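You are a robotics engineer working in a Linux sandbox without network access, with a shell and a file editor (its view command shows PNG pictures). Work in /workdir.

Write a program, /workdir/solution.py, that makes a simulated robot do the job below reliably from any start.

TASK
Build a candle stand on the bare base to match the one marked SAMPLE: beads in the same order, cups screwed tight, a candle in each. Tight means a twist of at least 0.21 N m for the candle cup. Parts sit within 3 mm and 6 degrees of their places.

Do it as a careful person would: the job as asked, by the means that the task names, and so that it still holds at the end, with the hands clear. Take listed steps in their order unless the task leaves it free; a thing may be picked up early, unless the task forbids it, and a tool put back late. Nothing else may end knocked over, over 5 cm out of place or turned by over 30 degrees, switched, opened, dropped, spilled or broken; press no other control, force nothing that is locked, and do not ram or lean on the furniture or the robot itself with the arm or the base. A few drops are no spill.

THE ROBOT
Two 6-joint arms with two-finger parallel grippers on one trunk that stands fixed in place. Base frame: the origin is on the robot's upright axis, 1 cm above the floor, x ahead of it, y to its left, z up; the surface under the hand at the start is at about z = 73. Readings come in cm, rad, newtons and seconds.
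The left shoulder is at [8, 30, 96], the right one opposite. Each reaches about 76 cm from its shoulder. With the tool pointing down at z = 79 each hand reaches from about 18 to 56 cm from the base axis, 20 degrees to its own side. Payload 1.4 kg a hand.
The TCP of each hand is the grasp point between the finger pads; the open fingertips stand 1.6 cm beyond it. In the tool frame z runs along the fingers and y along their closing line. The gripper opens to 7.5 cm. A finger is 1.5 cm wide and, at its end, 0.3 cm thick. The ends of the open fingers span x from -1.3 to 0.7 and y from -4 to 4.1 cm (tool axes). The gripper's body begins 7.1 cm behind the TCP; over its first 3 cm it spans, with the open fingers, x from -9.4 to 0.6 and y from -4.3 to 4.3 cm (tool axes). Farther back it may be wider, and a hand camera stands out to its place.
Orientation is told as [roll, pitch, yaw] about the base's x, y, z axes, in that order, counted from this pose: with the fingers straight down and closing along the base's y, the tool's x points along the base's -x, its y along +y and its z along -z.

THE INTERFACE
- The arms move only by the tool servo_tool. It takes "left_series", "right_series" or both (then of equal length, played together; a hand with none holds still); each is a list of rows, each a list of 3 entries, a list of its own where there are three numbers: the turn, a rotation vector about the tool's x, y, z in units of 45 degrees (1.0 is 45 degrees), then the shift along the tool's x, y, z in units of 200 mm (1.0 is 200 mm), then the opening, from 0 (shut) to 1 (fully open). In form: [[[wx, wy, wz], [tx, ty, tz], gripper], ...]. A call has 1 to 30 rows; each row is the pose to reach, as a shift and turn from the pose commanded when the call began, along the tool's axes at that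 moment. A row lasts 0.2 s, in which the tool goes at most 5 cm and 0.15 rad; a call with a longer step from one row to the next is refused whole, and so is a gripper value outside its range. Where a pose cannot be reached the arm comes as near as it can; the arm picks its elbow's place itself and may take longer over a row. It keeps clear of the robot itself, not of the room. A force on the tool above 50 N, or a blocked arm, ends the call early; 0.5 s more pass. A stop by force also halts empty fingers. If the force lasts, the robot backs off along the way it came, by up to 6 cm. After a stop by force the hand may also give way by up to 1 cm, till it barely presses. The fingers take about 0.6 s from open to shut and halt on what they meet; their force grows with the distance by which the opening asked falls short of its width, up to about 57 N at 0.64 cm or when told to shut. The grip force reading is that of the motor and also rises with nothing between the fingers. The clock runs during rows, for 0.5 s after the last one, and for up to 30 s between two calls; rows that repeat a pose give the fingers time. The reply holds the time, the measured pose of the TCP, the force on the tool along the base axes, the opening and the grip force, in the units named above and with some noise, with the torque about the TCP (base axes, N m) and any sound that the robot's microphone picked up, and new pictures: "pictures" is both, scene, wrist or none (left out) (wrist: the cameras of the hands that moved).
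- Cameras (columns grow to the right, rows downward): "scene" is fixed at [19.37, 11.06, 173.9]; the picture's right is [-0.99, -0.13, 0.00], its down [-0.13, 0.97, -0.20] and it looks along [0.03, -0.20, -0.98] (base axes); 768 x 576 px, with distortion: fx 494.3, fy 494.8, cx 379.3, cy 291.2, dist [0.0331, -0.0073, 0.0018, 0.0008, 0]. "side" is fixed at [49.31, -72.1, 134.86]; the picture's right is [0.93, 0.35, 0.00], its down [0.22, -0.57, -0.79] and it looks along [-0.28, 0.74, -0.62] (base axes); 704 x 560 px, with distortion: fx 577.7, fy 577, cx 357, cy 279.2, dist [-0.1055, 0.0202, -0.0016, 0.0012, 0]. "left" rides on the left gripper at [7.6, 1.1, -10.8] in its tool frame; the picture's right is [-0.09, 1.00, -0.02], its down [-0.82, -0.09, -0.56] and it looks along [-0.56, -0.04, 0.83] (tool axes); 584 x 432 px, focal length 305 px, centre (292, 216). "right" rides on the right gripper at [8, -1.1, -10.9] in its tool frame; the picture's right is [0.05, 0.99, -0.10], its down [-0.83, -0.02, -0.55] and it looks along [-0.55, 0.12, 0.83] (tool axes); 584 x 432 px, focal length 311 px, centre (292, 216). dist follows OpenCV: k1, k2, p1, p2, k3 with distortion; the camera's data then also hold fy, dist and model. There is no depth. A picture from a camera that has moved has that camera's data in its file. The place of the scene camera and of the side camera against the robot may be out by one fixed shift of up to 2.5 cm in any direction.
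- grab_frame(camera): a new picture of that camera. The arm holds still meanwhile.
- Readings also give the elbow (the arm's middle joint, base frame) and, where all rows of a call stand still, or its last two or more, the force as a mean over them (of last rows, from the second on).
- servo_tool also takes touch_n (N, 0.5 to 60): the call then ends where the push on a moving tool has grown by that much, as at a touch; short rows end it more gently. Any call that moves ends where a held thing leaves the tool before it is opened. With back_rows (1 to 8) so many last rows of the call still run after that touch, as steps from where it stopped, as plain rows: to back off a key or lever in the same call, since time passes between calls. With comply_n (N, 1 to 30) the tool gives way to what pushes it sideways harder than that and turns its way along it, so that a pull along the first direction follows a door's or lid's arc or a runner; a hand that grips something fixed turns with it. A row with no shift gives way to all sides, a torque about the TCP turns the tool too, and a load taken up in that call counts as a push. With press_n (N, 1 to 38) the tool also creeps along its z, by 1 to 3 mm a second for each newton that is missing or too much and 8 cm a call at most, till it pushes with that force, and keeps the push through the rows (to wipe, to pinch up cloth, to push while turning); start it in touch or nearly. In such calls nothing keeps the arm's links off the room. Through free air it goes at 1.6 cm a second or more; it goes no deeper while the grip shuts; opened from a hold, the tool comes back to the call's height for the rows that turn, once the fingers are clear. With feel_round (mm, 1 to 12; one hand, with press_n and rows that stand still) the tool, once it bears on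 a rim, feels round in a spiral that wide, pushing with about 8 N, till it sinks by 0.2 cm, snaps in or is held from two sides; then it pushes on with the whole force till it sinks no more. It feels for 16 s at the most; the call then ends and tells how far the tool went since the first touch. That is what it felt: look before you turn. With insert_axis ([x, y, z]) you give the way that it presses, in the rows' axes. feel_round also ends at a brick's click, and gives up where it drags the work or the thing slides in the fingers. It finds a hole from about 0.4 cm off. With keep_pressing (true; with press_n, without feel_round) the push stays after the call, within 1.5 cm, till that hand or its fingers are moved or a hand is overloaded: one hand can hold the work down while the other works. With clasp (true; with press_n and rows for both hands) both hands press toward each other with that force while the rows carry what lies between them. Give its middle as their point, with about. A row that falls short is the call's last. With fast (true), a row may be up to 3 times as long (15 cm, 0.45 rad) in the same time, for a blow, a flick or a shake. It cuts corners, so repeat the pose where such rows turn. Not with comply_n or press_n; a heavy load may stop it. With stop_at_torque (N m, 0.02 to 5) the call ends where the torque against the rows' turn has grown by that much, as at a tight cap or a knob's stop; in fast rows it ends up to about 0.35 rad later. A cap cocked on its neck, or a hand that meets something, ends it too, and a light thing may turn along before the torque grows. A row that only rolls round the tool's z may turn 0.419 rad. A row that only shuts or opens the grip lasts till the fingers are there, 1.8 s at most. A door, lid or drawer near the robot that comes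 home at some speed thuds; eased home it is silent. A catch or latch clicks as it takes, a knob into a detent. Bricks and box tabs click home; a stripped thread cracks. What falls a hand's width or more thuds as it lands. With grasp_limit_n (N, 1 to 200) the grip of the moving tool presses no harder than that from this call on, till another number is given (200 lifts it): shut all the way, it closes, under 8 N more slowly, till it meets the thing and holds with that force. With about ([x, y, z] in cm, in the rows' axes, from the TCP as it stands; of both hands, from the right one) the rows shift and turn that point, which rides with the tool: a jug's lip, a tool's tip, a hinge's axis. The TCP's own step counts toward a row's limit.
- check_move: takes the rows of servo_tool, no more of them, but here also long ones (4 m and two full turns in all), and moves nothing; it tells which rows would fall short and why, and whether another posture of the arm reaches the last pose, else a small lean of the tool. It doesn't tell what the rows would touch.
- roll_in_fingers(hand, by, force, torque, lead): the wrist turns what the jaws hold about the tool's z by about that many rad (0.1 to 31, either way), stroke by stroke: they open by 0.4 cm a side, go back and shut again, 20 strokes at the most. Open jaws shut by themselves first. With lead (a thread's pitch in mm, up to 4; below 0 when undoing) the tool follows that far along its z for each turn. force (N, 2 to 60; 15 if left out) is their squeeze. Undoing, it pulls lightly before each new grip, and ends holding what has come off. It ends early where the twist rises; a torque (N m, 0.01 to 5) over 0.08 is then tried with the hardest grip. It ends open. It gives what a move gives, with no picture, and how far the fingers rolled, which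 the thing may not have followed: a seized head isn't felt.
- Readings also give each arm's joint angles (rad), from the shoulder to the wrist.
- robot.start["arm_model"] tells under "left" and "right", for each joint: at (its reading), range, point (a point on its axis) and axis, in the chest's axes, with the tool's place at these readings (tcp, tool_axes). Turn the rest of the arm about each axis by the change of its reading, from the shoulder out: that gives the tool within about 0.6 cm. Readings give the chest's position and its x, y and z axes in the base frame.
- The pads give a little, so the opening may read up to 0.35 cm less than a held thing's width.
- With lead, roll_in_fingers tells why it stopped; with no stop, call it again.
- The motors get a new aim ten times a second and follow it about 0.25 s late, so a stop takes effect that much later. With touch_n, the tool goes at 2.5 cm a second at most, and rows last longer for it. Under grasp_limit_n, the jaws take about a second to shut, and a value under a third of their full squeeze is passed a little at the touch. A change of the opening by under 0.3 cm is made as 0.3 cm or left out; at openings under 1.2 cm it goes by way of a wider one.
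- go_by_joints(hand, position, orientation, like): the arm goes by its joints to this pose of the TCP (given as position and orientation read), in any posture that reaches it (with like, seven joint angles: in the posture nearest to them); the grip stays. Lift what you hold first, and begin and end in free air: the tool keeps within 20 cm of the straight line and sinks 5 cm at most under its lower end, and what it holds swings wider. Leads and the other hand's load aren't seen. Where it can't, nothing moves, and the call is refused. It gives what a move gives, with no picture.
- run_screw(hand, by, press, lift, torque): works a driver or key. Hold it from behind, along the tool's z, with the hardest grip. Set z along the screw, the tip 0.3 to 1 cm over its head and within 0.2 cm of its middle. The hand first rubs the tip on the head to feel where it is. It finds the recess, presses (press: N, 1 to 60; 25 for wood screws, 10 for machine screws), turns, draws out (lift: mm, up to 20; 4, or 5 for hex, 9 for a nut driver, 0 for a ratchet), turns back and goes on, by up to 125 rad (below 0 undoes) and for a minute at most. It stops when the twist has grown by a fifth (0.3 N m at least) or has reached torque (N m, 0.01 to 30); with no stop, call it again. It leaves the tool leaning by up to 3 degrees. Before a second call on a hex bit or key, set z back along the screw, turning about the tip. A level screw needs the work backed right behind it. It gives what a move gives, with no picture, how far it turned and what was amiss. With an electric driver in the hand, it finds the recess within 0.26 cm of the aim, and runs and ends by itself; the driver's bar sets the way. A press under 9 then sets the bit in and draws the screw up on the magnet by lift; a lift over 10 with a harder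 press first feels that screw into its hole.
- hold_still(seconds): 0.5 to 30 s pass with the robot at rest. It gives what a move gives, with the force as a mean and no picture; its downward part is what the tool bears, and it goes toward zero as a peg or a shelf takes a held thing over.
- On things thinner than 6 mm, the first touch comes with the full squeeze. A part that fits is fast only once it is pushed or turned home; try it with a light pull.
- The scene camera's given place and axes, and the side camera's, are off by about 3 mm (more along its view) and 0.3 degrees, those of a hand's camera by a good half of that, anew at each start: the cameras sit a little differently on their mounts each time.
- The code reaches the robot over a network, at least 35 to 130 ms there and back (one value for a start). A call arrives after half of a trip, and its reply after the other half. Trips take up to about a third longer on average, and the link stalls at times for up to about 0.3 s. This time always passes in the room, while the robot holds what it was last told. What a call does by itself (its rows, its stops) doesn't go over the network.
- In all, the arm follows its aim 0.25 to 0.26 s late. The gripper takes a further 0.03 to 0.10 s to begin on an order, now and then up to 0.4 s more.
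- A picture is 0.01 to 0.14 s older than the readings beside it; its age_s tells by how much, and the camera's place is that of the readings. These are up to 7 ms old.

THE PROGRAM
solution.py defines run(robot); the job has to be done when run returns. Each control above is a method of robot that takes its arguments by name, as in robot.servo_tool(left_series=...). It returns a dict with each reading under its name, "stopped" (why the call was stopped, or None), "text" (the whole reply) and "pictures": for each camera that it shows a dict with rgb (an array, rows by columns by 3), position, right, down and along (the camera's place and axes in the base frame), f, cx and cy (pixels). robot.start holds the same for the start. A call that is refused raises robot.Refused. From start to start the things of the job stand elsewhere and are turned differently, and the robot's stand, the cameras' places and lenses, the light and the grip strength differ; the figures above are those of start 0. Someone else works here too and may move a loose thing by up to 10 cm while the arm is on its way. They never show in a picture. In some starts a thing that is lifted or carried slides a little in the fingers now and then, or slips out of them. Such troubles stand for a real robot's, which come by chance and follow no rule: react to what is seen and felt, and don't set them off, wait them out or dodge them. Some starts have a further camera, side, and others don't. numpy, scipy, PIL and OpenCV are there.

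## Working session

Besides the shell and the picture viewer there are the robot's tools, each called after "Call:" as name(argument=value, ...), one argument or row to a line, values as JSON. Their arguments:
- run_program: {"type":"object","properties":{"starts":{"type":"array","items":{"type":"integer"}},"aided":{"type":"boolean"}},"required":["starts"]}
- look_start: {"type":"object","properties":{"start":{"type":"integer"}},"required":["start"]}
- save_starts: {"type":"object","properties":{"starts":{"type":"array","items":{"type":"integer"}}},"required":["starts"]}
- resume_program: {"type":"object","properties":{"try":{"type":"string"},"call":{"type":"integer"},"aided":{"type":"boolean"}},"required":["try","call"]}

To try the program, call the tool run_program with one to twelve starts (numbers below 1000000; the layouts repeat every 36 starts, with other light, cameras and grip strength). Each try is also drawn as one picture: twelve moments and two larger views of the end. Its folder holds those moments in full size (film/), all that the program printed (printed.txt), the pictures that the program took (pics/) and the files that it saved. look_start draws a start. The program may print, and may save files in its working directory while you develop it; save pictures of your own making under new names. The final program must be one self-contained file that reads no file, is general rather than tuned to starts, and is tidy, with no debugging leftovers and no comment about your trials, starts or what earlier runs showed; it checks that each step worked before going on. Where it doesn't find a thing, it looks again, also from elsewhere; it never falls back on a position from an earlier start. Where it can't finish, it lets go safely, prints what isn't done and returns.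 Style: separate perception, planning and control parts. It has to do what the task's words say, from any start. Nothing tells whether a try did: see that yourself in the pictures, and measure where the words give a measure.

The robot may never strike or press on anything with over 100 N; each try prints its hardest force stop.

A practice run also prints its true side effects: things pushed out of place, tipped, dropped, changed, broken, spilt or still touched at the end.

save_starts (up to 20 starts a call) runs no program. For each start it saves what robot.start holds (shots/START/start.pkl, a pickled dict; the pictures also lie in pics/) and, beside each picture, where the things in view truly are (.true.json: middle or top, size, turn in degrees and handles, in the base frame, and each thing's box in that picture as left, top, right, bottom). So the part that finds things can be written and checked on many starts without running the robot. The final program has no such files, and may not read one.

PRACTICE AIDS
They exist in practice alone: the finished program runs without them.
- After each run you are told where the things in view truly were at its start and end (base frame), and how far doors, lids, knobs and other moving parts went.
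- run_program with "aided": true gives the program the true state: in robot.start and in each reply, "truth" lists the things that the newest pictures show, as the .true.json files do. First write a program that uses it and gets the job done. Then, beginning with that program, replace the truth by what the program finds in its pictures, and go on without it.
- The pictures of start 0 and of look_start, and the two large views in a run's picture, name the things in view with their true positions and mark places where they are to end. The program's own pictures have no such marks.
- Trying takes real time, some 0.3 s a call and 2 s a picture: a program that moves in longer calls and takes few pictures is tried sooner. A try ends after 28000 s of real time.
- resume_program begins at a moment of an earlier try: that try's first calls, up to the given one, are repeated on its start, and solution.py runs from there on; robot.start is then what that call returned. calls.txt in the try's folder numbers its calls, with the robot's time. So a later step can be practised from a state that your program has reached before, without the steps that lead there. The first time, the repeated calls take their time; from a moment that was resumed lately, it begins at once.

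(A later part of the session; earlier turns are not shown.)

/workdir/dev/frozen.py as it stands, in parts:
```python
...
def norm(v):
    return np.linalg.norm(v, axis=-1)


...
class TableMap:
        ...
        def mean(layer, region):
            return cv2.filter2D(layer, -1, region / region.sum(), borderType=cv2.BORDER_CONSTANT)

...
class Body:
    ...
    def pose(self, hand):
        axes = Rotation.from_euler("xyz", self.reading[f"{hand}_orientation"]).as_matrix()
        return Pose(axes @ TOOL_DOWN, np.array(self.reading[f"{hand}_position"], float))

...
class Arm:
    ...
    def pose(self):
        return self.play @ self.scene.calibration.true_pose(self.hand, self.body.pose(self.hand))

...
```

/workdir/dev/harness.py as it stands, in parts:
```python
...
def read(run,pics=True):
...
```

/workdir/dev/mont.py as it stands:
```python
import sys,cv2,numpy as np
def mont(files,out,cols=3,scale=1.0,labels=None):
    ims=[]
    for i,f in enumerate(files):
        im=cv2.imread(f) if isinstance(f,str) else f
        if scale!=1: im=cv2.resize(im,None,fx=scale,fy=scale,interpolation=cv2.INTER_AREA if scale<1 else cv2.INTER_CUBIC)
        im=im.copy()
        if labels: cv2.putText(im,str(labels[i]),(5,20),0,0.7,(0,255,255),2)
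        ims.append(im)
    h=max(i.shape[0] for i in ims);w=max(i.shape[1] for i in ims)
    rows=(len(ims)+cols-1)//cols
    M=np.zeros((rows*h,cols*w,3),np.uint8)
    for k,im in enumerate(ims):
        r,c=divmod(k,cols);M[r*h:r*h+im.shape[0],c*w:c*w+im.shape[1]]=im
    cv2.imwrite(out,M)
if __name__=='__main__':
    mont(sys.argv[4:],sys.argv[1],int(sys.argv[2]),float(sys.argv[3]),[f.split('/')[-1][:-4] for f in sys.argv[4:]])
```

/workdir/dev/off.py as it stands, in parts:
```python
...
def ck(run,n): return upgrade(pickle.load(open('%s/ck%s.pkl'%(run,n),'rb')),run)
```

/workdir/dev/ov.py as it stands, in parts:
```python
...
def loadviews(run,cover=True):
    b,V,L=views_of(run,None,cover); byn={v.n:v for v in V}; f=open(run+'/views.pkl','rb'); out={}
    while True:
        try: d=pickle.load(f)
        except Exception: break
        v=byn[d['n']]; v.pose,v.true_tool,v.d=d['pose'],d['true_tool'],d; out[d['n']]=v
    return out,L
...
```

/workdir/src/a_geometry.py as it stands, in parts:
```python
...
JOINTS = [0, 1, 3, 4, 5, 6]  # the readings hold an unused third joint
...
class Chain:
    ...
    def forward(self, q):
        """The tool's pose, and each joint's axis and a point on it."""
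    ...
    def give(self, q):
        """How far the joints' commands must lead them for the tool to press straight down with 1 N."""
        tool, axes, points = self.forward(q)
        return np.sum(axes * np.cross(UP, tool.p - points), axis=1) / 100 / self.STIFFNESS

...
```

Call:
resume_program(
  try="033_start236",
  call=437,
  aided=true,
)

```text
start 236: the program ran to its end; ended at 778 s after 3 calls; force stops 0; side effects: cs cup1 is still touched; picture: runs/034_start236/film.png
truly, at the start (base frame, cm): bare stand base middle [54.7, -10.0, 79.3], turned -113.0 degrees; crystal bead middle [62.1, -24.6, 74.9], turned 131.0 degrees; pearl bead middle [47.1, 8.3, 74.9], turned 61.0 degrees; wax candle middle [50.7, -29.9, 77.2], turned -23.0 degrees; metal bead middle [57.0, 11.6, 74.9], turned 172.0 degrees; pearl bead middle [59.9, -34.8, 74.9], turned -54.0 degrees; crystal bead middle [34.3, 3.7, 74.9], turned -132.0 degrees; metal bead middle [51.9, 22.8, 74.9], turned -76.0 degrees; wax candle middle [41.4, -18.8, 77.2], turned 40.0 degrees; crystal bead middle [40.8, 18.9, 74.9], turned -177.0 degrees; pearl bead middle [41.0, 1.5, 74.9], turned -33.0 degrees; wax candle middle [41.7, -6.2, 77.2], turned -79.0 degrees; candle cup middle [32.5, 19.2, 75.2], turned -23.0 degrees; candle cup middle [50.8, 2.3, 75.2], turned 15.0 degrees; candle cup middle [44.4, -26.2, 75.2], turned -78.0 degrees; earring box middle [39.6, 43.8, 74.7], turned -19.0 degrees
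truly, at the end (base frame, cm): bare stand base middle [43.0, 29.7, 79.3], turned -173.0 degrees; crystal bead middle [43.0, 29.6, 80.9], turned 163.0 degrees; pearl bead middle [51.5, 30.8, 78.8], turned 90.0 degrees; wax candle middle [50.7, -29.9, 77.2], turned -23.0 degrees; metal bead middle [43.0, 29.7, 83.0], turned -64.0 degrees; pearl bead middle [43.0, 29.6, 78.8], turned 137.0 degrees; crystal bead middle [51.5, 30.7, 76.7], turned -88.0 degrees; metal bead middle [43.0, 29.6, 76.7], turned -21.0 degrees; wax candle middle [41.4, -18.8, 77.2], turned 40.0 degrees; crystal bead middle [34.7, 28.5, 76.7], turned 138.0 degrees; pearl bead middle [34.7, 28.5, 78.8], turned -98.0 degrees; wax candle middle [41.4, -5.6, 77.2], turned -57.0 degrees; candle cup middle [34.7, 28.6, 81.1], turned -6.0 degrees; candle cup middle [51.8, 31.3, 81.8], turned 39.0 degrees; candle cup middle [44.4, -26.2, 75.2], turned -78.0 degrees; earring box middle [39.6, 43.8, 74.7], turned -19.0 degrees
left_position [52.02, 30.97, 82.34]
left_orientation [0.078, 0.002, -1.728]
left_force [-2.8, 0.3, 3.8]
left_wrist_torque [-0.04, 0.04, 0.07]
left_grip_width 3.55
{'name': 'bare stand base', 'centre': [43.0, 29.7, 79.3], 'size': [23.1, 7.7, 10.9], 'yaw': -173.0, 'tilt': 0, 'foot_top_z': [73.9, 84.7]}
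{'name': 'crystal bead', 'centre': [43.0, 29.6, 80.9], 'size': [2.8, 2.8, 2.1], 'yaw': 163.0, 'tilt': 0, 'foot_top_z': [79.8, 82.0]}
{'name': 'pearl bead', 'centre': [51.5, 30.8, 78.8], 'size': [2.8, 2.8, 2.1], 'yaw': 90.0, 'tilt': 0, 'foot_top_z': [77.7, 79.8]}
{'name': 'wax candle', 'centre': [50.7, -29.9, 77.2], 'size': [2.9, 2.9, 6.5], 'yaw': -23.0, 'tilt': 0, 'foot_top_z': [73.9, 80.4]}
{'name': 'metal bead', 'centre': [43.0, 29.7, 83.0], 'size': [2.8, 2.8, 2.1], 'yaw': -64.0, 'tilt': 0, 'foot_top_z': [82.0, 84.1]}
{'name': 'pearl bead', 'centre': [43.0, 29.6, 78.8], 'size': [2.8, 2.8, 2.1], 'yaw': 137.0, 'tilt': 0, 'foot_top_z': [77.7, 79.8]}
{'name': 'crystal bead', 'centre': [51.5, 30.7, 76.7], 'size': [2.8, 2.8, 2.1], 'yaw': -88.0, 'tilt': 0, 'foot_top_z': [75.6, 77.7]}
{'name': 'metal bead', 'centre': [43.0, 29.6, 76.7], 'size': [2.8, 2.8, 2.1], 'yaw': -21.0, 'tilt': 0, 'foot_top_z': [75.6, 77.7]}
{'name': 'wax candle', 'centre': [41.4, -18.8, 77.2], 'size': [2.9, 2.9, 6.5], 'yaw': 40.0, 'tilt': 0, 'foot_top_z': [73.9, 80.4]}
{'name': 'crystal bead', 'centre': [34.7, 28.5, 76.7], 'size': [2.8, 2.8, 2.1], 'yaw': 138.0, 'tilt': 0, 'foot_top_z': [75.6, 77.7]}
{'name': 'pearl bead', 'centre': [34.7, 28.5, 78.8], 'size': [2.8, 2.8, 2.1], 'yaw': -98.0, 'tilt': 0, 'foot_top_z': [77.7, 79.8]}
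{'name': 'wax candle', 'centre': [41.4, -5.6, 77.2], 'size': [2.9, 2.9, 6.5], 'yaw': -57.0, 'tilt': 0, 'foot_top_z': [73.9, 80.4]}
{'name': 'candle cup', 'centre': [34.7, 28.6, 81.1], 'size': [3.7, 3.7, 2.6], 'yaw': -6.0, 'tilt': 0, 'foot_top_z': [79.8, 82.4]}
{'name': 'candle cup', 'centre': [51.8, 31.3, 81.8], 'size': [3.7, 3.7, 2.6], 'yaw': 39.0, 'tilt': 1, 'foot_top_z': [80.5, 83.1]}
{'name': 'candle cup', 'centre': [44.4, -26.2, 75.2], 'size': [3.7, 3.7, 2.6], 'yaw': -78.0, 'tilt': 0, 'foot_top_z': [73.9, 76.5]}
{'name': 'earring box', 'centre': [39.6, 43.8, 74.7], 'size': [6.0, 4.7, 1.6], 'yaw': -19.0, 'tilt': 0, 'foot_top_z': [73.9, 75.5]}
```

```bash
cd /workdir && cat dev/ov.py dev/off.py; grep -n "ADD . cup" -A22 runs/033_start236/out.txt | grep -v settle | cut -c1-160 | head -24; grep -h -B12 "peck cup" runs/03[0-3]*/out.txt >/dev/null; python3 - <<'EOF'
import glob,re,numpy as np
rows=[]
for f in sorted(glob.glob('/workdir/runs/0[23]*/out.txt')):
    L=open(f).read().split('\n'); held=None; tb=None; slid=0
    for i,l in enumerate(L):
        if l.startswith('  held'): held=[float(x) for x in re.findall(r'-?\d+\.\d*',l)]; slid=0
        if 'SLID' in l or 'SWUNG' in l: slid=1
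        if 'peck cup' in l: peck=[float(x) for x in re.findall(r'-?\d+\.\d*',l)][3:]
        if l.startswith('  pull'):
            t=L[i-1]; m=re.search(r'dz (\S+).* T (\S+) ',t)
            if not m: continue
            # seated height
            later=[re.search(r' T (\S+) ',x) for x in L[i:i+90] if ' cup #' in x]
            k=next((j for j in range(i,min(len(L),i+120)) if L[j].startswith('  twist') and float(L[j].split()[1])>.2),None)
            z0=float(re.search(r' T (\S+) ',L[k-1]).group(1)) if k else np.nan
            if '236' in f and not k: z0=81.1
            rows.append((f.split('/')[3],held,peck,float(m.group(1)),float(m.group(2))-z0,slid))
E=np.array([[r[2][2]-r[3]+r[4],r[1][0],r[1][2],r[1][3],r[2][2],r[4],r[5]] for r in rows])
print(np.nanmean(E,0),np.nanstd(E,0))
for k in np.argsort(-np.nan_to_num(abs(E[:,0]-np.nanmedian(E[:,0]))))[:12]: print(rows[k][0],E[k].round(2))
EOF
```

```text
from off import *
def loadviews(run,cover=True):
    b,V,L=views_of(run,None,cover); byn={v.n:v for v in V}; f=open(run+'/views.pkl','rb'); out={}
    while True:
        try: d=pickle.load(f)
        except Exception: break
        v=byn[d['n']]; v.pose,v.true_tool,v.d=d['pose'],d['true_tool'],d; out[d['n']]=v
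    return out,L
def overlay(v,box=None,k=3):
    d=v.d; im=bgr(v,.6)
    if box is None:
        c=v.project(v.true_tool.to_world([0,0,2.5])).astype(int); box=(c[0]-100,max(c[1]-130,0),200,200)
    x,y,w,h=box; im=cv2.resize(im[y:y+h,x:x+w],None,fx=k,fy=k,interpolation=cv2.INTER_CUBIC)
    if d['base']:
        fr=Pose(turn(d['base'].yaw*UP),np.r_[d['base'].xy,d['table']])
        draw(im,v,stand_outline(d['stacks'],fr.to_local(v.pose.p)/d['scale']).placed(fr,d['scale']),(0,255,0),k,(x,y))
    for p in d['parts']: draw(im,v,outline_of(p.shape,Pose(np.eye(3),np.r_[p.spot.xy,d['table']]),d['scale'],v),(255,255,0),k,(x,y))
    if d['load'] and d['load'].kind!='base': draw(im,v,outline_of(SHAPES[d['load'].kind],v.true_tool@d['load'].pose,d['scale'],v),(255,0,0),k,(x,y))
    return im
if __name__=='__main__':
    ims=[];lab=[];full=sys.argv[1]=='full'
    for a in sys.argv[2:]:
        r,ns=a.split(':'); V,L=loadviews('runs/'+r)
        for n in ns.split(','):
            v=V[int(n)] if int(n)>0 else list(V.values())[int(n)]
            ims.append(overlay(v,(0,0,584,432),1) if full else overlay(v)); lab.append('%s %d'%(r[9:],v.n))
    mont(ims,'view/a.png',min(3,len(ims)),1,lab)
import sys; sys.path.insert(0,'/workdir/dev')
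from harness import *
S=load()
from S import *
from mont import mont
def views_of(run,upto=None,cover=True):
    L=read(run); last={}; V=[]
    class R: start=L[0][2]
    b=Body(R) if not L[0][2]['t'] else pickle.load(open(sorted(glob.glob(run+'/ck*.pkl'))[0],'rb')).body
    for n,(name,kw,rep) in enumerate(L):
        if upto and len(V)>=upto: break
        if name=='grab_frame':
            h=kw['camera']
            if h in HANDS:
                v=View(rep['pictures'][h],h,b.mounts[h],b.joints(h)); v.width=b.width(h); cover and (v.cover_shelf(b.chains[h].shelf),v.cover_fingers(v.width)); v.n=n; v.truth=rep.get('truth'); V.append(v)
        else: b.reading.update(rep)
    return b,V,L
def truth_of(n):
    import json
    T={}
    for f in glob.glob(f'/workdir/shots/{n%36}/pics/*.true.json'):
        for t in json.load(open(f))['things']: T[(t['name'],tuple(t['centre']))]=t
    return list(T.values())
def no(run): return int(run.split('start')[-1])
def bgr(v,g=.75): return (255*(v.rgb[...,::-1]/255.)**g).astype(np.uint8).copy()
def draw(im,v,o,col=(0,255,0),k=1,org=(0,0)):
    px,n,w=v.trace(o)
    for p in px[w>0]: cv2.circle(im,tuple(np.round(((p-org+.5)*k-.5)*16).astype(int)),8 if k==1 else 20,col,-1,cv2.LINE_AA,4)
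SURVEYS=['runs/009_start0','runs/009_start2']+sorted(glob.glob('runs/010_*'))+sorted(glob.glob('runs/01[78]_*'))
def upgrade(j,run):
    c=j.scene.calibration
    if len(c.errors['left'])==30:
        b,V,L=views_of(run,30,False); c.camera_shifts={}
        for h in HANDS:
            e=c.errors[h]; c.camera_shifts[h]=match_fingers([v for v in V if v.hand==h])
            c.errors[h]=np.r_[e[:12],e[24:],np.zeros(12),e[12:15],e[15:18]-b.mounts[h].R.T@c.camera_shifts[h],e[18:24]]
    return j
def ck(run,n): return upgrade(pickle.load(open('%s/ck%s.pkl'%(run,n),'rb')),run)
301:ADD 0 cup left [31.52 19.26] t 552
302-   align [ 0.19 -0.19  0.17] 1.24
303-   look #329 base 0.51 n 2 play [ 0.    0.11 -0.04] tb 73.84 sc 1.005
305-   align [ 0.04  0.09 -0.  ] 1.17
306-   look #331 base 0.63 n 2 play [-0.02  0.06 -0.02] tb 73.76 sc 1.005
308-   look #333 base 0.67 n 2 play [-0.01  0.08 -0.01] tb 73.79 sc 1.005
309-  width 3.66
310-   look #336 base None n 0 play [-0.02  0.07 -0.02] tb 73.79 sc 1.005
311-  held [-0.3  -0.06  1.92] 0.44
312-   align [-0.21  0.07  0.05] 0.60
313-   look #338 base 0.54 n 1 play [-0.02  0.01 -0.01] tb 73.81 sc 1.005
318-   look #343 base 0.52 n 1 play [0.   0.   0.01] tb 73.79 sc 1.005
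319-   poised [ 0.   -0.08 -0.6 ]
320-   look #345 base 0.50 n 1 play [-0.    0.01  0.  ] tb 73.79 sc 1.005
321-  peck cup [ 0.06 -0.06  0.4 ] [ 0.13 -0.13  0.39]
322-   cup #347 turn 200 d 1.0 dz -0.13 [-1.1, -1.5, 9.4] 0.04 T 81.4 -102.0 0 [43.2, 29.6] -173.0 0
323-  pull 0.20
--
361:ADD 2 cup left [49.93  2.37] t 717
362-   align [-0.12  0.38 -0.15] 0.77
363-   look #407 base None n 1 play [-0.13 -0.14  0.02] tb 73.87 sc 1.005
366-   align [-0.05 -0.26  0.17] 0.73
367-   look #410 base None n 1 play [-0.04  0.01 -0.03] tb 73.83 sc 1.005
369-   look #412 base None n 1 play [-0.    0.01 -0.01] tb 73.82 sc 1.005
[ 0.73552    -0.17251969  1.88779528  0.44244094  0.37409449  0.256
  0.04724409] [0.11176014 0.13336333 0.14207635 0.04809303 0.09510338 0.06499231
 0.21216053]
033_start236 [ 1.23 -0.21  1.99  0.49  0.54  0.7   0.  ]
020_start93 [ 0.4  -0.1   2.17  0.46  0.04  0.3   0.  ]
026_start20 [ 1.01 -0.27  1.68  0.38  0.63  0.3   0.  ]
026_start20 [ 0.48 -0.21  1.7   0.42  0.16  0.2   0.  ]
026_start24 [ 1.   -0.17  1.99  0.38  0.51  0.3   1.  ]
033_start230 [ 1.   -0.05  1.99  0.44  0.57  0.3   1.  ]
028_start32 [0.49 0.02 1.95 0.47 0.26 0.2  0.  ]
030_start68 [ 0.5  -0.13  1.98  0.47  0.23  0.2   0.  ]
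026_start16 [ 0.97 -0.01  1.79  0.42  0.55  0.3   0.  ]
033_start238 [ 0.57 -0.1   2.09  0.38  0.19  0.3   0.  ]
028_start23 [ 0.57 -0.05  1.94  0.4   0.33  0.2   0.  ]
026_start16 [ 0.57 -0.04  2.01  0.42  0.21  0.3   0.  ]
```

```bash
cd /workdir && cat src/c_pictures.py
```

```text
# ======================================================================================
# Perception
# ======================================================================================


def finger_hulls(opening):
    """Corners, in the tool frame, of convex pieces that cover the fingers and their rail."""
    finger = [(0.7, 0.4, 1.75), (-0.8, 0.4, 1.75), (0.1, 3.4, -5.4), (-7.0, 3.4, -4.6), (0.7, 2.4, -8.0)]
    hulls = [np.array([(x, side * (opening / 2 + y), z) for x, thick, z in finger for y in (-0.12, thick)])
             for side in (-1, 1)]
    return hulls + [np.array(list(itertools.product((0.0, -10.0), (-6.0, 6.0), (-5.7, -9.5))))]


def camera_pose(picture):
    axes = np.array([picture["right"], picture["down"], picture["along"]]).T
    return Pose(Rotation.from_matrix(axes).as_matrix(), np.array(picture["position"], float))


class View:
    """A hand camera's picture. Its pose starts as the told one and is then calibrated."""

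    CHANNELS = np.array([[0.35, 0.45, 0.2], [0.9, -0.9, 0.0], [0.4, 0.4, -0.8]], np.float32)

    def __init__(self, picture, hand, mount, joints):
        self.rgb, self.hand, self.mount, self.joints = picture["rgb"], hand, mount, joints
        self.focal, self.middle = picture["f"], np.array([picture["cx"], picture["cy"]]) - 0.5
        self.pose = camera_pose(picture)
        self.tool = self.true_tool = self.pose @ mount.inverse()
        self.clear = np.zeros(self.rgb.shape[:2], np.uint8)
        self.clear[3:-3, 3:-3] = 1

    def cover_fingers(self, opening):
        for hull in finger_hulls(opening):
            self.cover((self.pose @ self.mount.inverse()).to_world(hull))

    def cover_shelf(self, edge):
        """Marks as hidden what lies under a level plate that reaches from behind the robot to this edge."""
        if self.pose.p[2] > edge[2]:
            pixels = np.moveaxis(np.indices(self.clear.shape)[::-1], 0, -1)
            self.clear[self.on_level(pixels, edge[2])[..., 0] < edge[0] + 0.3] = 0

    def cover(self, points):
        """Marks what lies behind the hull of these points as hidden."""
        cv2.fillConvexPoly(self.clear, cv2.convexHull(np.round(self.project(points)).astype(np.int32)), 0)
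        View.edge_field.cache_clear()

    def project(self, points):
        local = self.pose.to_local(points)
        return local[..., :2] / np.maximum(local[..., 2:], 1e-3) * self.focal + self.middle

    def on_level(self, pixels, height):
        """Where the rays of these pixels meet a level plane."""
        flat = (np.asarray(pixels) - self.middle) / self.focal
        rays = np.concatenate([flat, np.ones_like(flat[..., :1])], axis=-1) @ self.pose.R.T
        return self.pose.p + rays * (height - self.pose.p[2]) / np.minimum(rays[..., 2:], -0.05)

    @staticmethod
    def sample(image, pixels):
        flat = np.clip(np.reshape(pixels, (-1, 2)), -9, 9999).astype(np.float32)
        rows = np.resize(flat, (len(flat) // 512 + 1, 512, 2))
        values = cv2.remap(image, rows, None, cv2.INTER_LINEAR).reshape(-1, *image.shape[2:])
        return values[:len(flat)].reshape(np.shape(pixels)[:-1] + image.shape[2:])

    def sees(self, points):
        return self.sample(self.clear, self.project(points)) > 0

    def colours(self, points):
        return self.sample(self.rgb, self.project(points)).astype(float)

    @functools.lru_cache(maxsize=1)
    def gradients(self):
        """Colour gradients (rows, columns, channel) along x and y, in units of a faint edge."""
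        image = cv2.GaussianBlur(self.rgb.astype(np.float32) @ self.CHANNELS.T, (0, 0), 0.6)
        light = np.sqrt(cv2.GaussianBlur(image[..., 0], (0, 0), 12) + 15)[..., None]
        gx, gy = (cv2.Scharr(image, -1, *order) / light for order in ((1, 0), (0, 1)))
        faint = 2.2 * np.median(np.hypot(norm(gx), norm(gy))[self.clear > 0])
        return gx / faint, gy / faint

    @functools.lru_cache(maxsize=1)
    def edge_field(self):
        """Each pixel's edge direction as a doubled angle, of length 0 (flat) to 1 (clear)."""
        gx, gy = self.gradients()
        xx, yy, xy = (gx * gx).sum(2), (gy * gy).sum(2), (gx * gy).sum(2)
        return np.dstack([xx - yy, 2 * xy]) * (self.clear / (xx + yy + 1))[..., None]

    def trace(self, outline):
        """An outline's pixels, their normals in the picture and the weights of those in view."""
        pixels = self.project(outline.points)
        along = unit(self.project(outline.points + 0.01 * outline.tangents) - pixels)
        return pixels, along[..., ::-1] * [1, -1], outline.weights * self.sample(self.clear, pixels)

    def rate_shifts(self, outline, shifts):
        """The weight of the outline that lies on edges, for each of these shifts in space."""
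        _, normals, weights = self.trace(outline)
        used = weights > 0
        met = self.sample(self.edge_field(), self.project(outline.points[used] + shifts[:, None]))
        return np.einsum("spk,pk->s", met, heading(2 * bearing(normals[used]))[:, :2] * weights[used, None])

    def edge_quality(self, pixels, normals):
        """Strength of the edges across these normals, and how clear they are (-1 to 1)."""
        gx, gy = (self.sample(g, pixels) for g in self.gradients())
        across = np.sum((gx * normals[..., :1] + gy * normals[..., 1:]) ** 2, axis=-1)
        total = np.sum(gx ** 2 + gy ** 2, axis=-1)
        return np.sqrt(across), (2 * across - total) / (total + 1)

    def best_shift(self, outline, reach):
        """The shift in pixels, within reach, at which the outline lies best on edges."""
        pixels, normals, weights = self.trace(outline)
        steps = np.linspace(-reach, reach, 2 * int(reach / 1.2) + 3)
        shifts = np.stack(np.meshgrid(steps, steps), axis=-1).reshape(-1, 2)
        shifts = shifts[norm(shifts) <= reach]
        used = weights > 0
        quality = self.edge_quality(pixels[used] + shifts[:, None], normals[used])[1]
        fit = quality @ weights[used] * (1 - 0.1 * (norm(shifts) / reach) ** 2)
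        return shifts[np.argmax(fit)]

    def edges_near(self, pixels, normals):
        """Offsets along the normals of the edges close by, with weights (0 where there is none)."""
        offsets = np.arange(-5.0, 5.5)
        strength, quality = self.edge_quality(pixels[:, None] + offsets[:, None] * normals[:, None],
                                              normals[:, None])
        before, here, after = strength[:, :-2], strength[:, 1:-1], strength[:, 2:]
        peak = (here > before) & (here >= after)
        fine = 0.5 * (after - before) / np.maximum(2 * here - before - after, 1e-6)
        share = here / (strength.max(axis=1, keepdims=True) + 1e-6)
        return offsets[1:-1] + peak * fine, peak * np.maximum(quality[:, 1:-1], 0) * np.sqrt(share)


@dataclass
class Match:
    """How an outline came to lie on a picture's edges."""
    change: np.ndarray  # the fitted parameters
    score: float  # 0 to 1, over what is in view
    seen: float  # share of the outline that is in view
    pixels: np.ndarray  # the edge found for each outline point
    normals: np.ndarray
    weights: np.ndarray


def match_outline(view, outline_at, spreads, reach=0.0):
    """Fits the parameters of outline_at, each expected within its spread, to the picture."""
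    spreads = np.asarray(spreads, float)
    change = np.zeros(len(spreads))
    shift = view.best_shift(outline_at(change), reach) if reach else np.zeros(2)
    for width in (1.6, 1.1, 0.8):
        outline = outline_at(change)
        pixels, normals, weights = view.trace(outline)
        slopes = np.stack([np.sum((view.project(outline_at(change + nudge).points) - pixels) * normals, 1)
                           for nudge in np.diag(0.01 * spreads)], axis=1) / 0.01
        offsets, quality = view.edges_near(pixels + shift, normals)
        expected = normals @ shift
        offsets, shift = offsets + expected[:, None], np.zeros(2)
        for _ in range(4):
            votes = quality * np.exp(-0.5 * ((offsets - expected[:, None]) / width) ** 2)
            support = votes.sum(axis=1)
            found = (votes * offsets).sum(axis=1) / (support + 1e-9)
            trust = 20 * weights * support / (support + 0.15) / width ** 2
            step = np.linalg.solve(slopes.T @ (trust[:, None] * slopes) + np.eye(len(spreads)),
                                   slopes.T @ (trust * found) - change / spreads)
            expected = slopes @ step
        change = change + step * spreads
    support = weights * np.minimum(support, 1)
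    return Match(change, support.sum() / (weights.sum() + 1e-9), weights.sum() / (outline.weights.sum() + 1e-9),
                 pixels + found[:, None] * normals, normals, support)


def outline_of(shape, pose, scale, view, count=24):
    return shape.outline(pose.to_local(view.pose.p) / scale, count).placed(pose, scale)


def match_standing(view, shape, foot, scale, reach=0.3):
    """Fits an upright shape whose foot is within reach (cm) of that point. Returns foot and match.

    The foot keeps its height, or, where the view is too flat for that, its distance.
    """
    sight = unit(view.pose.p - foot)
    aside = heading(bearing(sight) + np.pi / 2)
    plane = np.array([aside, np.cross(aside, UP if sight[2] > 0.55 else sight)])

    def outline_at(change):
        return outline_of(shape, Pose(np.eye(3), foot + change @ plane), scale, view)

    match = match_outline(view, outline_at, [reach + 0.3] * 2, reach * view.focal / norm(foot - view.pose.p))
    return foot + match.change @ plane, match


def match_held(view, shape, pose, scale, freely):
    """Fits a shape that had this pose in the tool frame. Returns its pose there now, and the match.

    It may have slid downward; freely, also across the pads and round their closing line.
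    """
    down = view.true_tool.R.T @ -UP
    axes = np.array([unit(down * [1, 0, 1]), unit(np.cross([0, 1, 0], down)), [0, 1, 0]])
    pivot = pose.to_world(pose.to_local([0, 0, 0.7]) * UP)

    def pose_at(change):
        tilt = turn([0, change[3], 0])
        return Pose(tilt, pivot - tilt @ pivot + change[:3] @ axes) @ pose

    def outline_at(change, count=64):
        return outline_of(shape, view.true_tool @ pose_at(change), scale, view, count)

    wide = (np.linspace(-0.6, 0.6, 21), np.linspace(-0.12, 0.12, 5), np.linspace(-0.7, 0.7, 15))
    across, between, tilts = wide if freely else ([0.0], [0.0], [0.0])
    shifts = np.array(list(itertools.product(np.arange(-0.8, 1.3, 0.08), across, between)))
    rates = [view.rate_shifts(outline_at(np.r_[0, 0, 0, tilt], 32), shifts @ axes @ view.true_tool.R.T)
             * (1 - 0.08 * norm(shifts) - 0.1 * abs(tilt)) for tilt in tilts]
    k, n = np.unravel_index(np.argmax(rates), np.shape(rates))
    rough = np.r_[shifts[n], tilts[k]]
    match = match_outline(view, lambda change: outline_at(rough + change),
                          [0.3, 0.3, 0.1, 0.08] if freely else [0.3, 0.002, 0.002, 0.001])
    return pose_at(rough + match.change), match


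def match_fingers(views):
    """How far a hand's camera sits off its told place, in the tool frame, by the open fingers in its views."""
    blend = copy.copy(views[0])
    blend.rgb = np.mean([view.rgb for view in views], axis=0)
    blend.pose, blend.clear = blend.mount, np.ones_like(views[0].clear)
    outline = finger_outline(FULL_OPENING)

    def fit(rough):
        match = match_outline(blend, lambda shift: outline.placed(Pose(np.eye(3), -rough - shift)), [0.3] * 3, 14)
        return match.score, rough + match.change

    score, shift = max((fit(depth * blend.mount.R[:, 2]) for depth in (-0.35, 0.0, 0.35)), key=lambda pair: pair[0])
    return shift * (score > 0.6)


def spot_standing(view, shape, level, scale, least=0.33):
    """Feet of everything in the picture that looks like this shape standing on that level."""
    rows, columns = view.clear.shape
    coarse, fine = (columns // 24, rows // 24), (columns * 2 // 3, rows * 2 // 3)

    def grid(size):
        axes = [(np.arange(n) + 0.5) * full / n - 0.5 for n, full in zip(size, (columns, rows))]
        return np.stack(np.meshgrid(*axes), axis=-1).astype(np.float32)

    top = scale * shape.height
    feet = view.on_level(grid(coarse), level + top) - top * UP
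    outline = shape.outline((view.pose.p - feet) / scale, 16)
    pixels, normals, _ = view.trace(Outline(feet[:, :, None] + scale * outline.points,
                                            outline.tangents, outline.weights))
    doubled = 2 * bearing(normals)
    share = outline.weights / outline.weights.sum(axis=-1, keepdims=True)
    template = np.concatenate([pixels - grid(coarse)[:, :, None],
                               heading(doubled)[..., :2] * share[..., None]], axis=-1).astype(np.float32)
    edges, anchors, score = cv2.GaussianBlur(view.edge_field(), (0, 0), 0.7), grid(fine), 0
    for k in range(template.shape[2]):
        layer = cv2.resize(template[:, :, k], fine)
        met = cv2.remap(edges, anchors + layer[..., :2], None, cv2.INTER_LINEAR)
        score = score + met[..., 0] * layer[..., 2] + met[..., 1] * layer[..., 3]
    peaks = (score > least) & (score == ndimage.maximum_filter(score, 11))
    feet = view.on_level(anchors[peaks][np.argsort(-score[peaks])], level + top) - top * UP
    return feet[unit(view.pose.p - feet)[:, 2] > 0.45][:16]
```

```bash
cd /workdir && python3 dev/ov.py crop 033_start236:336,343,345,415,433,435
```

```text
(no output)
```

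View /workdir/view/a.png

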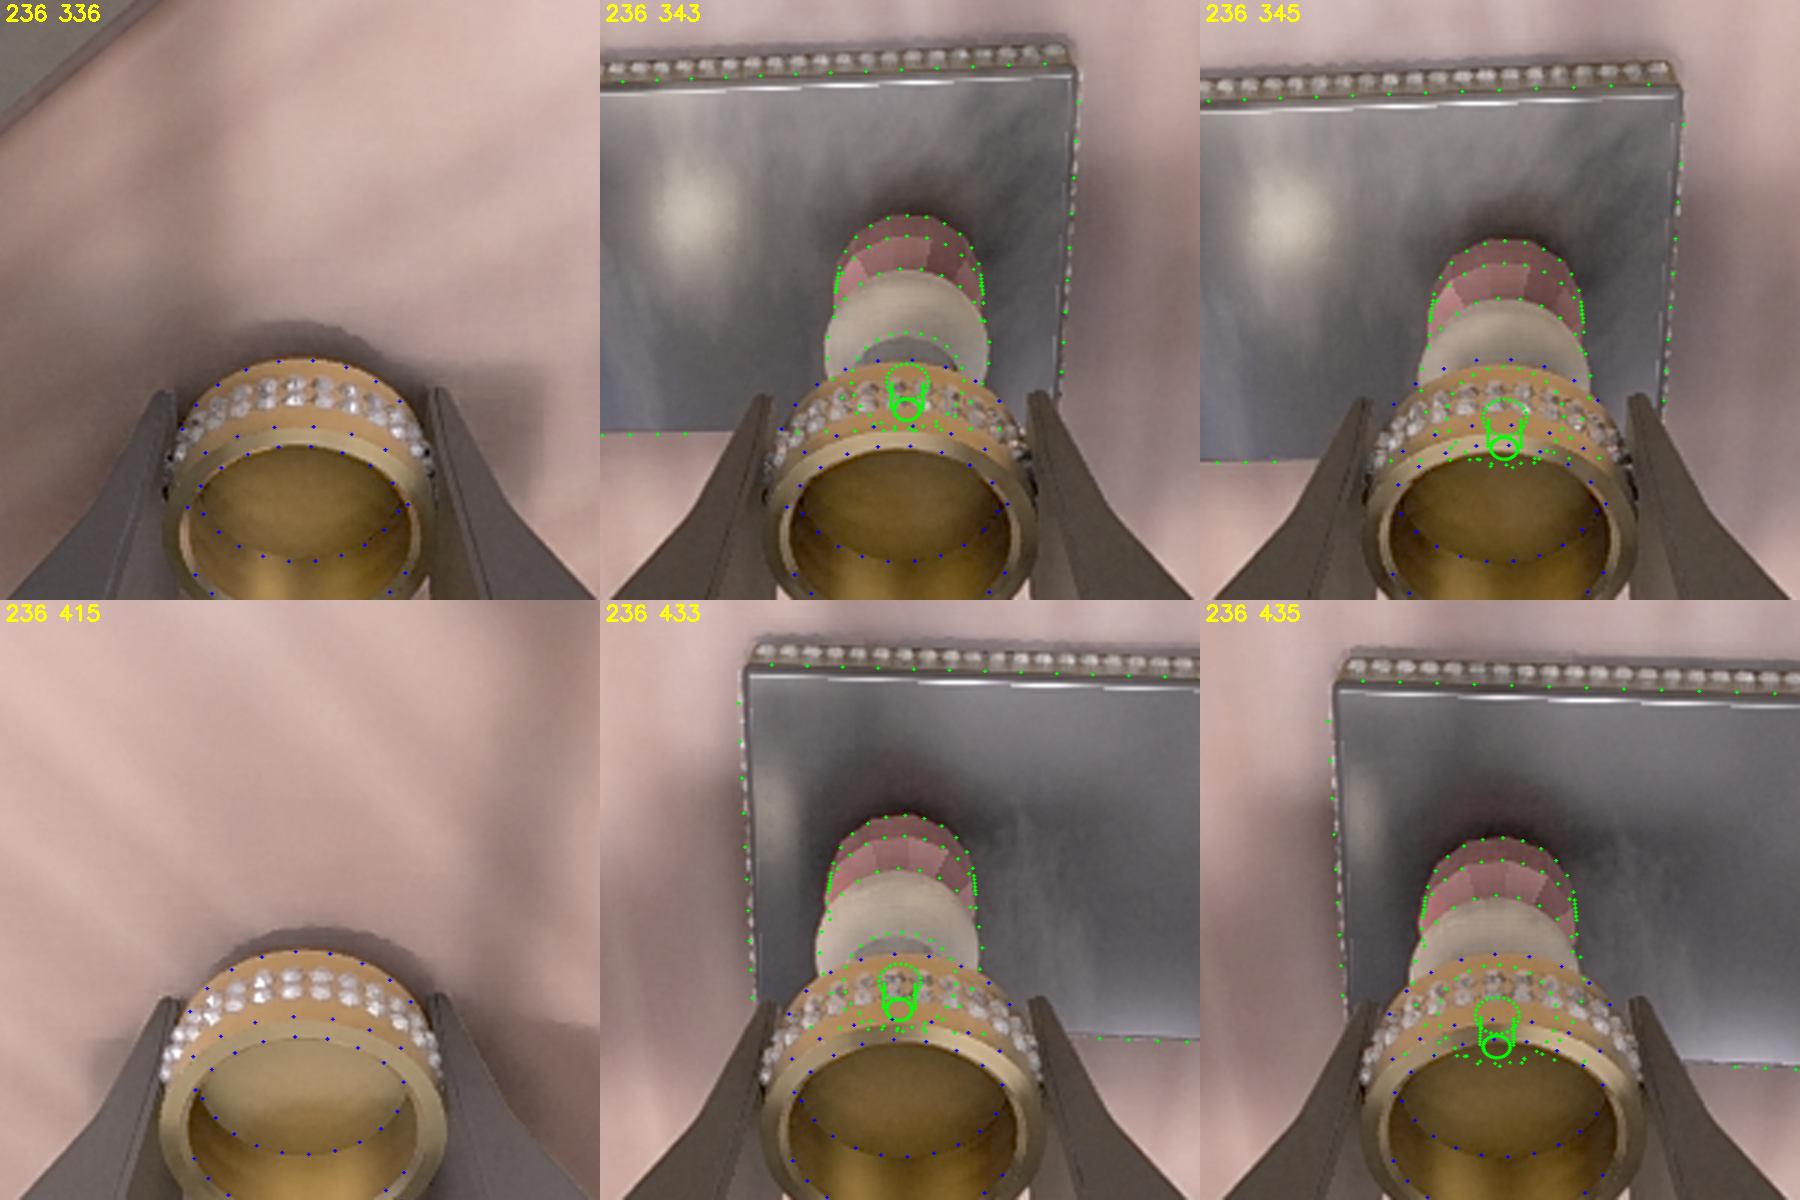

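```bash
cd /workdir && cat > solution.py <<'EOF'
def run(robot):
    for k in ("left_position", "left_orientation", "left_force", "left_wrist_torque", "left_grip_width", "left_joint angles"):
        print(k, robot.start.get(k))
EOF
cat > dev/t80.py <<'EOF'
from off import *
L=read('runs/033_start236')
for n in list(range(344,350))+list(range(432,441)):
    name,kw,rep=L[n]
    if name=='servo_tool': print(n,len(kw['left_series']),rep['left_position'],rep['left_orientation'],rep['left_force'],rep['left_wrist_torque'],rep['left_grip_width'],np.round(rep['left_joint angles'],2), rep['stopped'])
print(L[437][2]['text'][:900])
j=ck('runs/033_start236',441); c=j.arms['left'].chain
for n in (347,437):
    q=np.array(L[n][2]['left_joint angles'])[JOINTS]
    print((c.forward(q+c.give(q))[0].p-c.forward(q)[0].p))
EOF
cd /workdir && python3 dev/t80.py; sed -n 95,181p src/a_geometry.py
```

```text
344 5 [34.85, 28.31, 82.27] [-0.072, 0.004, 1.672] [1.0, -0.2, 5.1] [0.16, 0.41, -0.08] 3.66 [-0.1   0.19  0.    2.29  0.59  1.57  1.58] None
346 1 [34.85, 28.28, 82.22] [-0.072, 0.005, 1.672] [-1.3, 0.3, 10.8] [0.11, 0.76, -0.07] 3.66 [-0.1   0.19  0.    2.29  0.58  1.57  1.58] None
347 30 [35.0, 28.57, 82.11] [0.063, -0.009, -1.806] [-1.1, -1.5, 9.4] [-0.25, -0.25, 0.04] 3.66 [ 0.2   0.2   0.    2.28  0.6   1.56 -1.61] None
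348 2 [34.89, 28.59, 82.3] [0.058, -0.009, -1.815] [1.9, -0.9, -7.4] [0.1, -0.27, 0.1] 3.66 [ 0.2   0.2   0.    2.28  0.61  1.56 -1.62] None
349 1 [34.98, 28.45, 82.2] [0.063, -0.009, -1.817] [1.8, -0.4, 1.5] [0.07, -0.1, -0.02] 3.66 [ 0.2   0.2   0.    2.28  0.6   1.56 -1.62] None
432 7 [51.43, 30.76, 83.45] [-0.07, 0.009, 1.749] [0.8, -0.9, 0.7] [-0.03, 0.05, 0.0] 3.57 [-0.12  0.72  0.    1.43  0.92  1.57  1.64] None
434 4 [51.43, 30.76, 82.39] [-0.068, 0.009, 1.751] [0.3, -0.5, 2.1] [0.09, 0.08, 0.07] 3.57 [-0.12  0.74  0.    1.44  0.89  1.57  1.64] None
436 1 [51.53, 30.68, 82.37] [-0.074, 0.014, 1.749] [3.5, 0.0, 5.6] [0.04, 0.2, 0.05] 3.57 [-0.12  0.74  0.    1.44  0.88  1.56  1.64] None
437 30 [52.02, 30.97, 82.38] [0.078, 0.002, -1.728] [-3.7, -0.5, 4.7] [-0.01, 0.05, 0.05] 3.55 [ 0.07  0.75  0.    1.42  0.89  1.57 -1.66] None
438 2 [51.23, 31.12, 82.53] [0.046, -0.002, -1.731] [0.9, 0.2, -2.2] [0.07, -0.07, 0.06] 3.55 [ 0.07  0.75  0.    1.42  0.93  1.57 -1.66] None
439 1 [51.14, 31.12, 82.42] [0.042, -0.004, -1.732] [-1.3, -0.4, 0.2] [0.01, -0.04, 0.03] 3.55 [ 0.07  0.75  0.    1.42  0.93  1.56 -1.66] None
440 2 [51.18, 31.14, 82.43] [0.044, -0.004, -1.731] [-0.2, -0.3, 0.2] [0.01, -0.01, -0.04] 5.46 [ 0.07  0.75  0.    1.42  0.93  1.56 -1.66] None
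t: 777.8
left_position: [52.02, 30.97, 82.38]
left_orientation: [0.078, 0.002, -1.728]
left_force: [-3.7, -0.5, 4.7]
left_wrist_torque: [-0.01, 0.05, 0.05]
left_grip_width: 3.55
left_grip_force: 26.5
left_joint angles: [0.073, 0.752, 0.0, 1.424, 0.888, 1.566, -1.656]
left_elbow: [26.01, 28.5, 115.31]
right_position: [27.84, -42.15, 98.39]
right_orientation: [0.002, -0.014, -0.534]
right_force: [0.0, 1.2, -0.5]
right_wrist_torque: [-0.01, 0.02, -0.01]
right_grip_width: 4.57
right_grip_force: 0.2
right_joint angles: [-0.513, 0.07, 0.0, 1.737, 1.323, 1.569, 0.023]
right_elbow: [9.29, -31.89, 122.32]
left joints allow a turn about the tool's z of: [0.349, -3.84]
chest position: [-0.01, 0.01, 96.01]
chest axes: [[1.0, 0.0, 0.0001], [0.0, 1.0, 0.0001], [-0.0001, -0.0001, 1.0]]
[-0.2  -0.03 -0.17]
[-0.24 -0.05 -0.35]
    def to_local(self, points):
        return (np.asarray(points) - self.p) @ self.R

    def shifted(self, shift):
        return Pose(self.R, self.p + shift)

    def toward(self, other, share):
        step = turn(share * turn_vector(other.R @ self.R.T))
        return Pose(step @ self.R, self.p + share * (other.p - self.p))

    def gap(self, other):
        """Distance and angle to another pose."""
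        return norm(other.p - self.p), norm(turn_vector(other.R @ self.R.T))


class Chain:
    """Kinematics of one arm: a swivel, three pitch joints, a side joint and a roll."""

    LINK_MASSES = (1.4, 1.0, 0.45, 0.4, 0.6)  # kg, rough: only used to shape the sag
    STIFFNESS = np.array([80.0, 80.0, 80.0, 10.0, 10.0, 10.0])  # N m for each radian off the command

    def __init__(self, model, chest):
        self.at = np.array(model["at"])[JOINTS]
        self.limits = np.array(model["range"])[JOINTS]
        self.axes = unit(np.array(model["axis"])[JOINTS]) @ chest.R.T
        self.points = chest.to_world(np.array(model["point"])[JOINTS])
        axes = Rotation.from_matrix(np.array(model["tool_axes"]).T).as_matrix()
        self.tool = chest @ Pose(axes, np.array(model["tcp"]))
        self.shoulder = np.r_[self.points[0, :2], chest.p[2]]
        self.shelf = self.shoulder + [10.3, 0.0, -10.0]  # on the front edge of what the arms stand on
        self.outward = np.cross(self.axes[1], UP)
        wrist = self.points[5] + self.axes[5] * (self.axes[5] @ (self.points[4] - self.points[5]))
        self.wrist_in_tool = self.tool.to_local(wrist)
        corners = np.array([*self.points[1:4], wrist]) - self.shoulder
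        flat = corners @ UP + 1j * (corners @ self.outward)  # the arm's plane as complex numbers
        self.root, self.links = flat[0], np.diff(flat)

    def forward(self, q):
        """The tool's pose, and each joint's axis and a point on it."""
        moved = Pose(np.eye(3), np.zeros(3))
        axes, points = np.empty((6, 3)), np.empty((6, 3))
        for k in range(6):
            axes[k], points[k] = moved.R @ self.axes[k], moved.to_world(self.points[k])
            step = turn(self.axes[k] * (q[k] - self.at[k]))
            moved = moved @ Pose(step, self.points[k] - step @ self.points[k])
        return moved @ self.tool, axes, points

    def gravity_torques(self, q):
        tool, axes, points = self.forward(q)
        centres = np.array([(points[1] + points[2]) / 2, (points[2] + points[3]) / 2,
                            points[4], points[5], points[5] + 5 * tool.R[:, 2]])
        weights = -0.0981 * np.outer(self.LINK_MASSES, UP)
        moments = np.cross(centres[None] - points[:, None], weights[None])
        return np.triu(np.einsum("jlk,jk->jl", moments, axes), -1).sum(axis=1)

    def give(self, q):
        """How far the joints' commands must lead them for the tool to press straight down with 1 N."""
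        tool, axes, points = self.forward(q)
        return np.sum(axes * np.cross(UP, tool.p - points), axis=1) / 100 / self.STIFFNESS

    def inverse(self, pose):
        """Joint angles for a pose with the elbow up, and the reach that is left over."""
        wrist = pose.to_world(self.wrist_in_tool) - self.shoulder
        outward = unit(wrist * [1, 1, 0])
        last = pose.R[:, 2] @ UP + 1j * (pose.R[:, 2] @ outward)
        last *= abs(self.links[2]) / max(abs(last), 1e-9)
        span = wrist @ UP + 1j * (wrist @ outward) - last - self.root
        upper, fore = abs(self.links[0]), abs(self.links[1])
        cosine = (upper ** 2 + abs(span) ** 2 - fore ** 2) / (2 * upper * abs(span))
        first = upper * span / abs(span) * np.exp(-1j * np.arccos(np.clip(cosine, -1, 1)))
        pitches = np.angle(np.array([first, span - first, last]) / self.links)
        swivel = angle_about(self.axes[0], self.outward, outward)
        carried = turn(swivel * self.axes[0]) @ turn(pitches[2] * self.axes[1])
        rest = carried.T @ pose.R @ self.tool.R.T
        side = angle_about(self.axes[4], self.axes[5], rest @ self.axes[5])
        rest = turn(-side * self.axes[4]) @ rest
        roll = angle_about(self.axes[5], self.axes[4], rest @ self.axes[4])
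        change = np.r_[swivel, np.diff(pitches, prepend=0.0), side, roll]
        middle = self.limits.mean(axis=1)
        return middle + wrap(self.at + change - middle), upper + fore - abs(span)

    def within_limits(self, q, margin):
        return np.clip(q, self.limits[:, 0] + margin, self.limits[:, 1] - margin)

    def reaches(self, pose, slack=0.5, margin=0.04):
        q, left_over = self.inverse(pose)
        return bool(left_over > slack and np.all(q == self.within_limits(q, margin)))
```

Call:
resume_program(
  try="033_start236",
  call=436,
  aided=true,
)

```text
start 236: the program ran to its end; ended at 771 s after 0 calls; force stops 0; side effects: cs cup1 is still touched; picture: runs/035_start236/film.png
truly, at the start (base frame, cm): bare stand base middle [54.7, -10.0, 79.3], turned -113.0 degrees; crystal bead middle [62.1, -24.6, 74.9], turned 131.0 degrees; pearl bead middle [47.1, 8.3, 74.9], turned 61.0 degrees; wax candle middle [50.7, -29.9, 77.2], turned -23.0 degrees; metal bead middle [57.0, 11.6, 74.9], turned 172.0 degrees; pearl bead middle [59.9, -34.8, 74.9], turned -54.0 degrees; crystal bead middle [34.3, 3.7, 74.9], turned -132.0 degrees; metal bead middle [51.9, 22.8, 74.9], turned -76.0 degrees; wax candle middle [41.4, -18.8, 77.2], turned 40.0 degrees; crystal bead middle [40.8, 18.9, 74.9], turned -177.0 degrees; pearl bead middle [41.0, 1.5, 74.9], turned -33.0 degrees; wax candle middle [41.7, -6.2, 77.2], turned -79.0 degrees; candle cup middle [32.5, 19.2, 75.2], turned -23.0 degrees; candle cup middle [50.8, 2.3, 75.2], turned 15.0 degrees; candle cup middle [44.4, -26.2, 75.2], turned -78.0 degrees; earring box middle [39.6, 43.8, 74.7], turned -19.0 degrees
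truly, at the end (base frame, cm): bare stand base middle [43.0, 29.7, 79.3], turned -173.0 degrees; crystal bead middle [43.0, 29.6, 80.9], turned 163.0 degrees; pearl bead middle [51.5, 30.8, 78.8], turned 90.0 degrees; wax candle middle [50.7, -29.9, 77.2], turned -23.0 degrees; metal bead middle [43.0, 29.7, 83.0], turned -64.0 degrees; pearl bead middle [43.0, 29.6, 78.8], turned 137.0 degrees; crystal bead middle [51.5, 30.7, 76.7], turned -88.0 degrees; metal bead middle [43.0, 29.6, 76.7], turned -21.0 degrees; wax candle middle [41.4, -18.8, 77.2], turned 40.0 degrees; crystal bead middle [34.7, 28.5, 76.7], turned 138.0 degrees; pearl bead middle [34.7, 28.5, 78.8], turned -98.0 degrees; wax candle middle [41.4, -5.6, 77.2], turned -57.0 degrees; candle cup middle [34.7, 28.6, 81.1], turned -6.0 degrees; candle cup middle [51.5, 30.4, 81.8], turned -122.0 degrees; candle cup middle [44.4, -26.2, 75.2], turned -78.0 degrees; earring box middle [39.6, 43.8, 74.7], turned -19.0 degrees
left_position [51.54, 30.68, 82.35]
left_orientation [-0.073, 0.014, 1.749]
left_force [3.4, 0.5, 4.5]
left_wrist_torque [0.06, 0.18, 0.05]
left_grip_width 3.57
left_joint angles [-0.115, 0.74, 0.0, 1.445, 0.883, 1.562, 1.635]
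```

```bash
cd /workdir && cat > dev/t81.py <<'EOF'
from ov import *
from multiprocessing import Pool
NAMES={'cup':'candle cup','candle':'wax candle','pearl':'pearl bead','metal':'metal bead','crystal':'crystal bead'}
def work(run):
    out=[]
    try: V,L=loadviews(run,False)
    except Exception as e: return out
    if L[0][2]['t']: return out
    held=None
    for n,v in V.items():
        d=v.d
        if not d['load'] or d['load'].kind=='base' or not v.truth: held=None; continue
        if d['fn'][-1]=='pick': held=v; seq=[]; continue
        if held is None or 'insert' not in d['fn']: continue
        seq.append(v)
        if len(seq)!=2: continue
        kind=d['load'].kind; T=v.truth; T=T['things'] if isinstance(T,dict) else T
        est=(v.true_tool@d['load'].pose).p
        b=[t for t in T if 'bare' in t['name']]; c=[t for t in T if t['name']==NAMES[kind]]
        if not b or not c: continue
        c=min(c,key=lambda t:norm(est-t['centre']))
        err=(est[2]+d['scale']*SHAPES[kind].height/2-d['table'])-(c['centre'][2]-b[0]['foot_top_z'][0])
        slid=norm(d['load'].pose.p-held.d['load'].pose.p)>1e-6
        def crop(w):
            w=copy.copy(w); w.truth=None; return dict(w.__dict__)
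        out.append(dict(run=run,n=n,kind=kind,err=err,slid=slid,views=[dict(w.__dict__,truth=None) for w in [held]+seq],size=b[0]['size'][0]))
    return out
if __name__=='__main__':
    runs=[r for r in sorted(glob.glob('runs/0[23]*')) if os.path.exists(r+'/views.pkl') and r>='runs/026']
    with Pool(4) as p: R=sum(p.map(work,runs,1),[])
    pickle.dump(R,open('/tmp/held.pkl','wb')); print(len(R))
    for k in NAMES:
        e=np.array([r['err'] for r in R if r['kind']==k and not r['slid']]); print(k,len(e),e.mean().round(3),e.std().round(3),np.sort(e)[[0,1,2,-3,-2,-1]].round(2))
EOF
nproc; free -g | head -2; time python3 dev/t81.py
```

```text
2
               total        used        free      shared  buff/cache   available
Mem:               3           0           3           0           0           3
471
cup 96 0.028 0.097 [-0.43 -0.28 -0.23  0.22  0.23  0.27]
candle 91 -0.289 0.085 [-0.61 -0.52 -0.43 -0.13 -0.12 -0.09]
pearl 100 0.035 0.08 [-0.19 -0.13 -0.11  0.18  0.23  0.27]
metal 65 0.013 0.089 [-0.22 -0.16 -0.13  0.15  0.19  0.32]
crystal 102 0.044 0.082 [-0.14 -0.12 -0.11  0.18  0.33  0.33]
real	0m49.441s
user	1m20.412s
sys	0m6.901s
```

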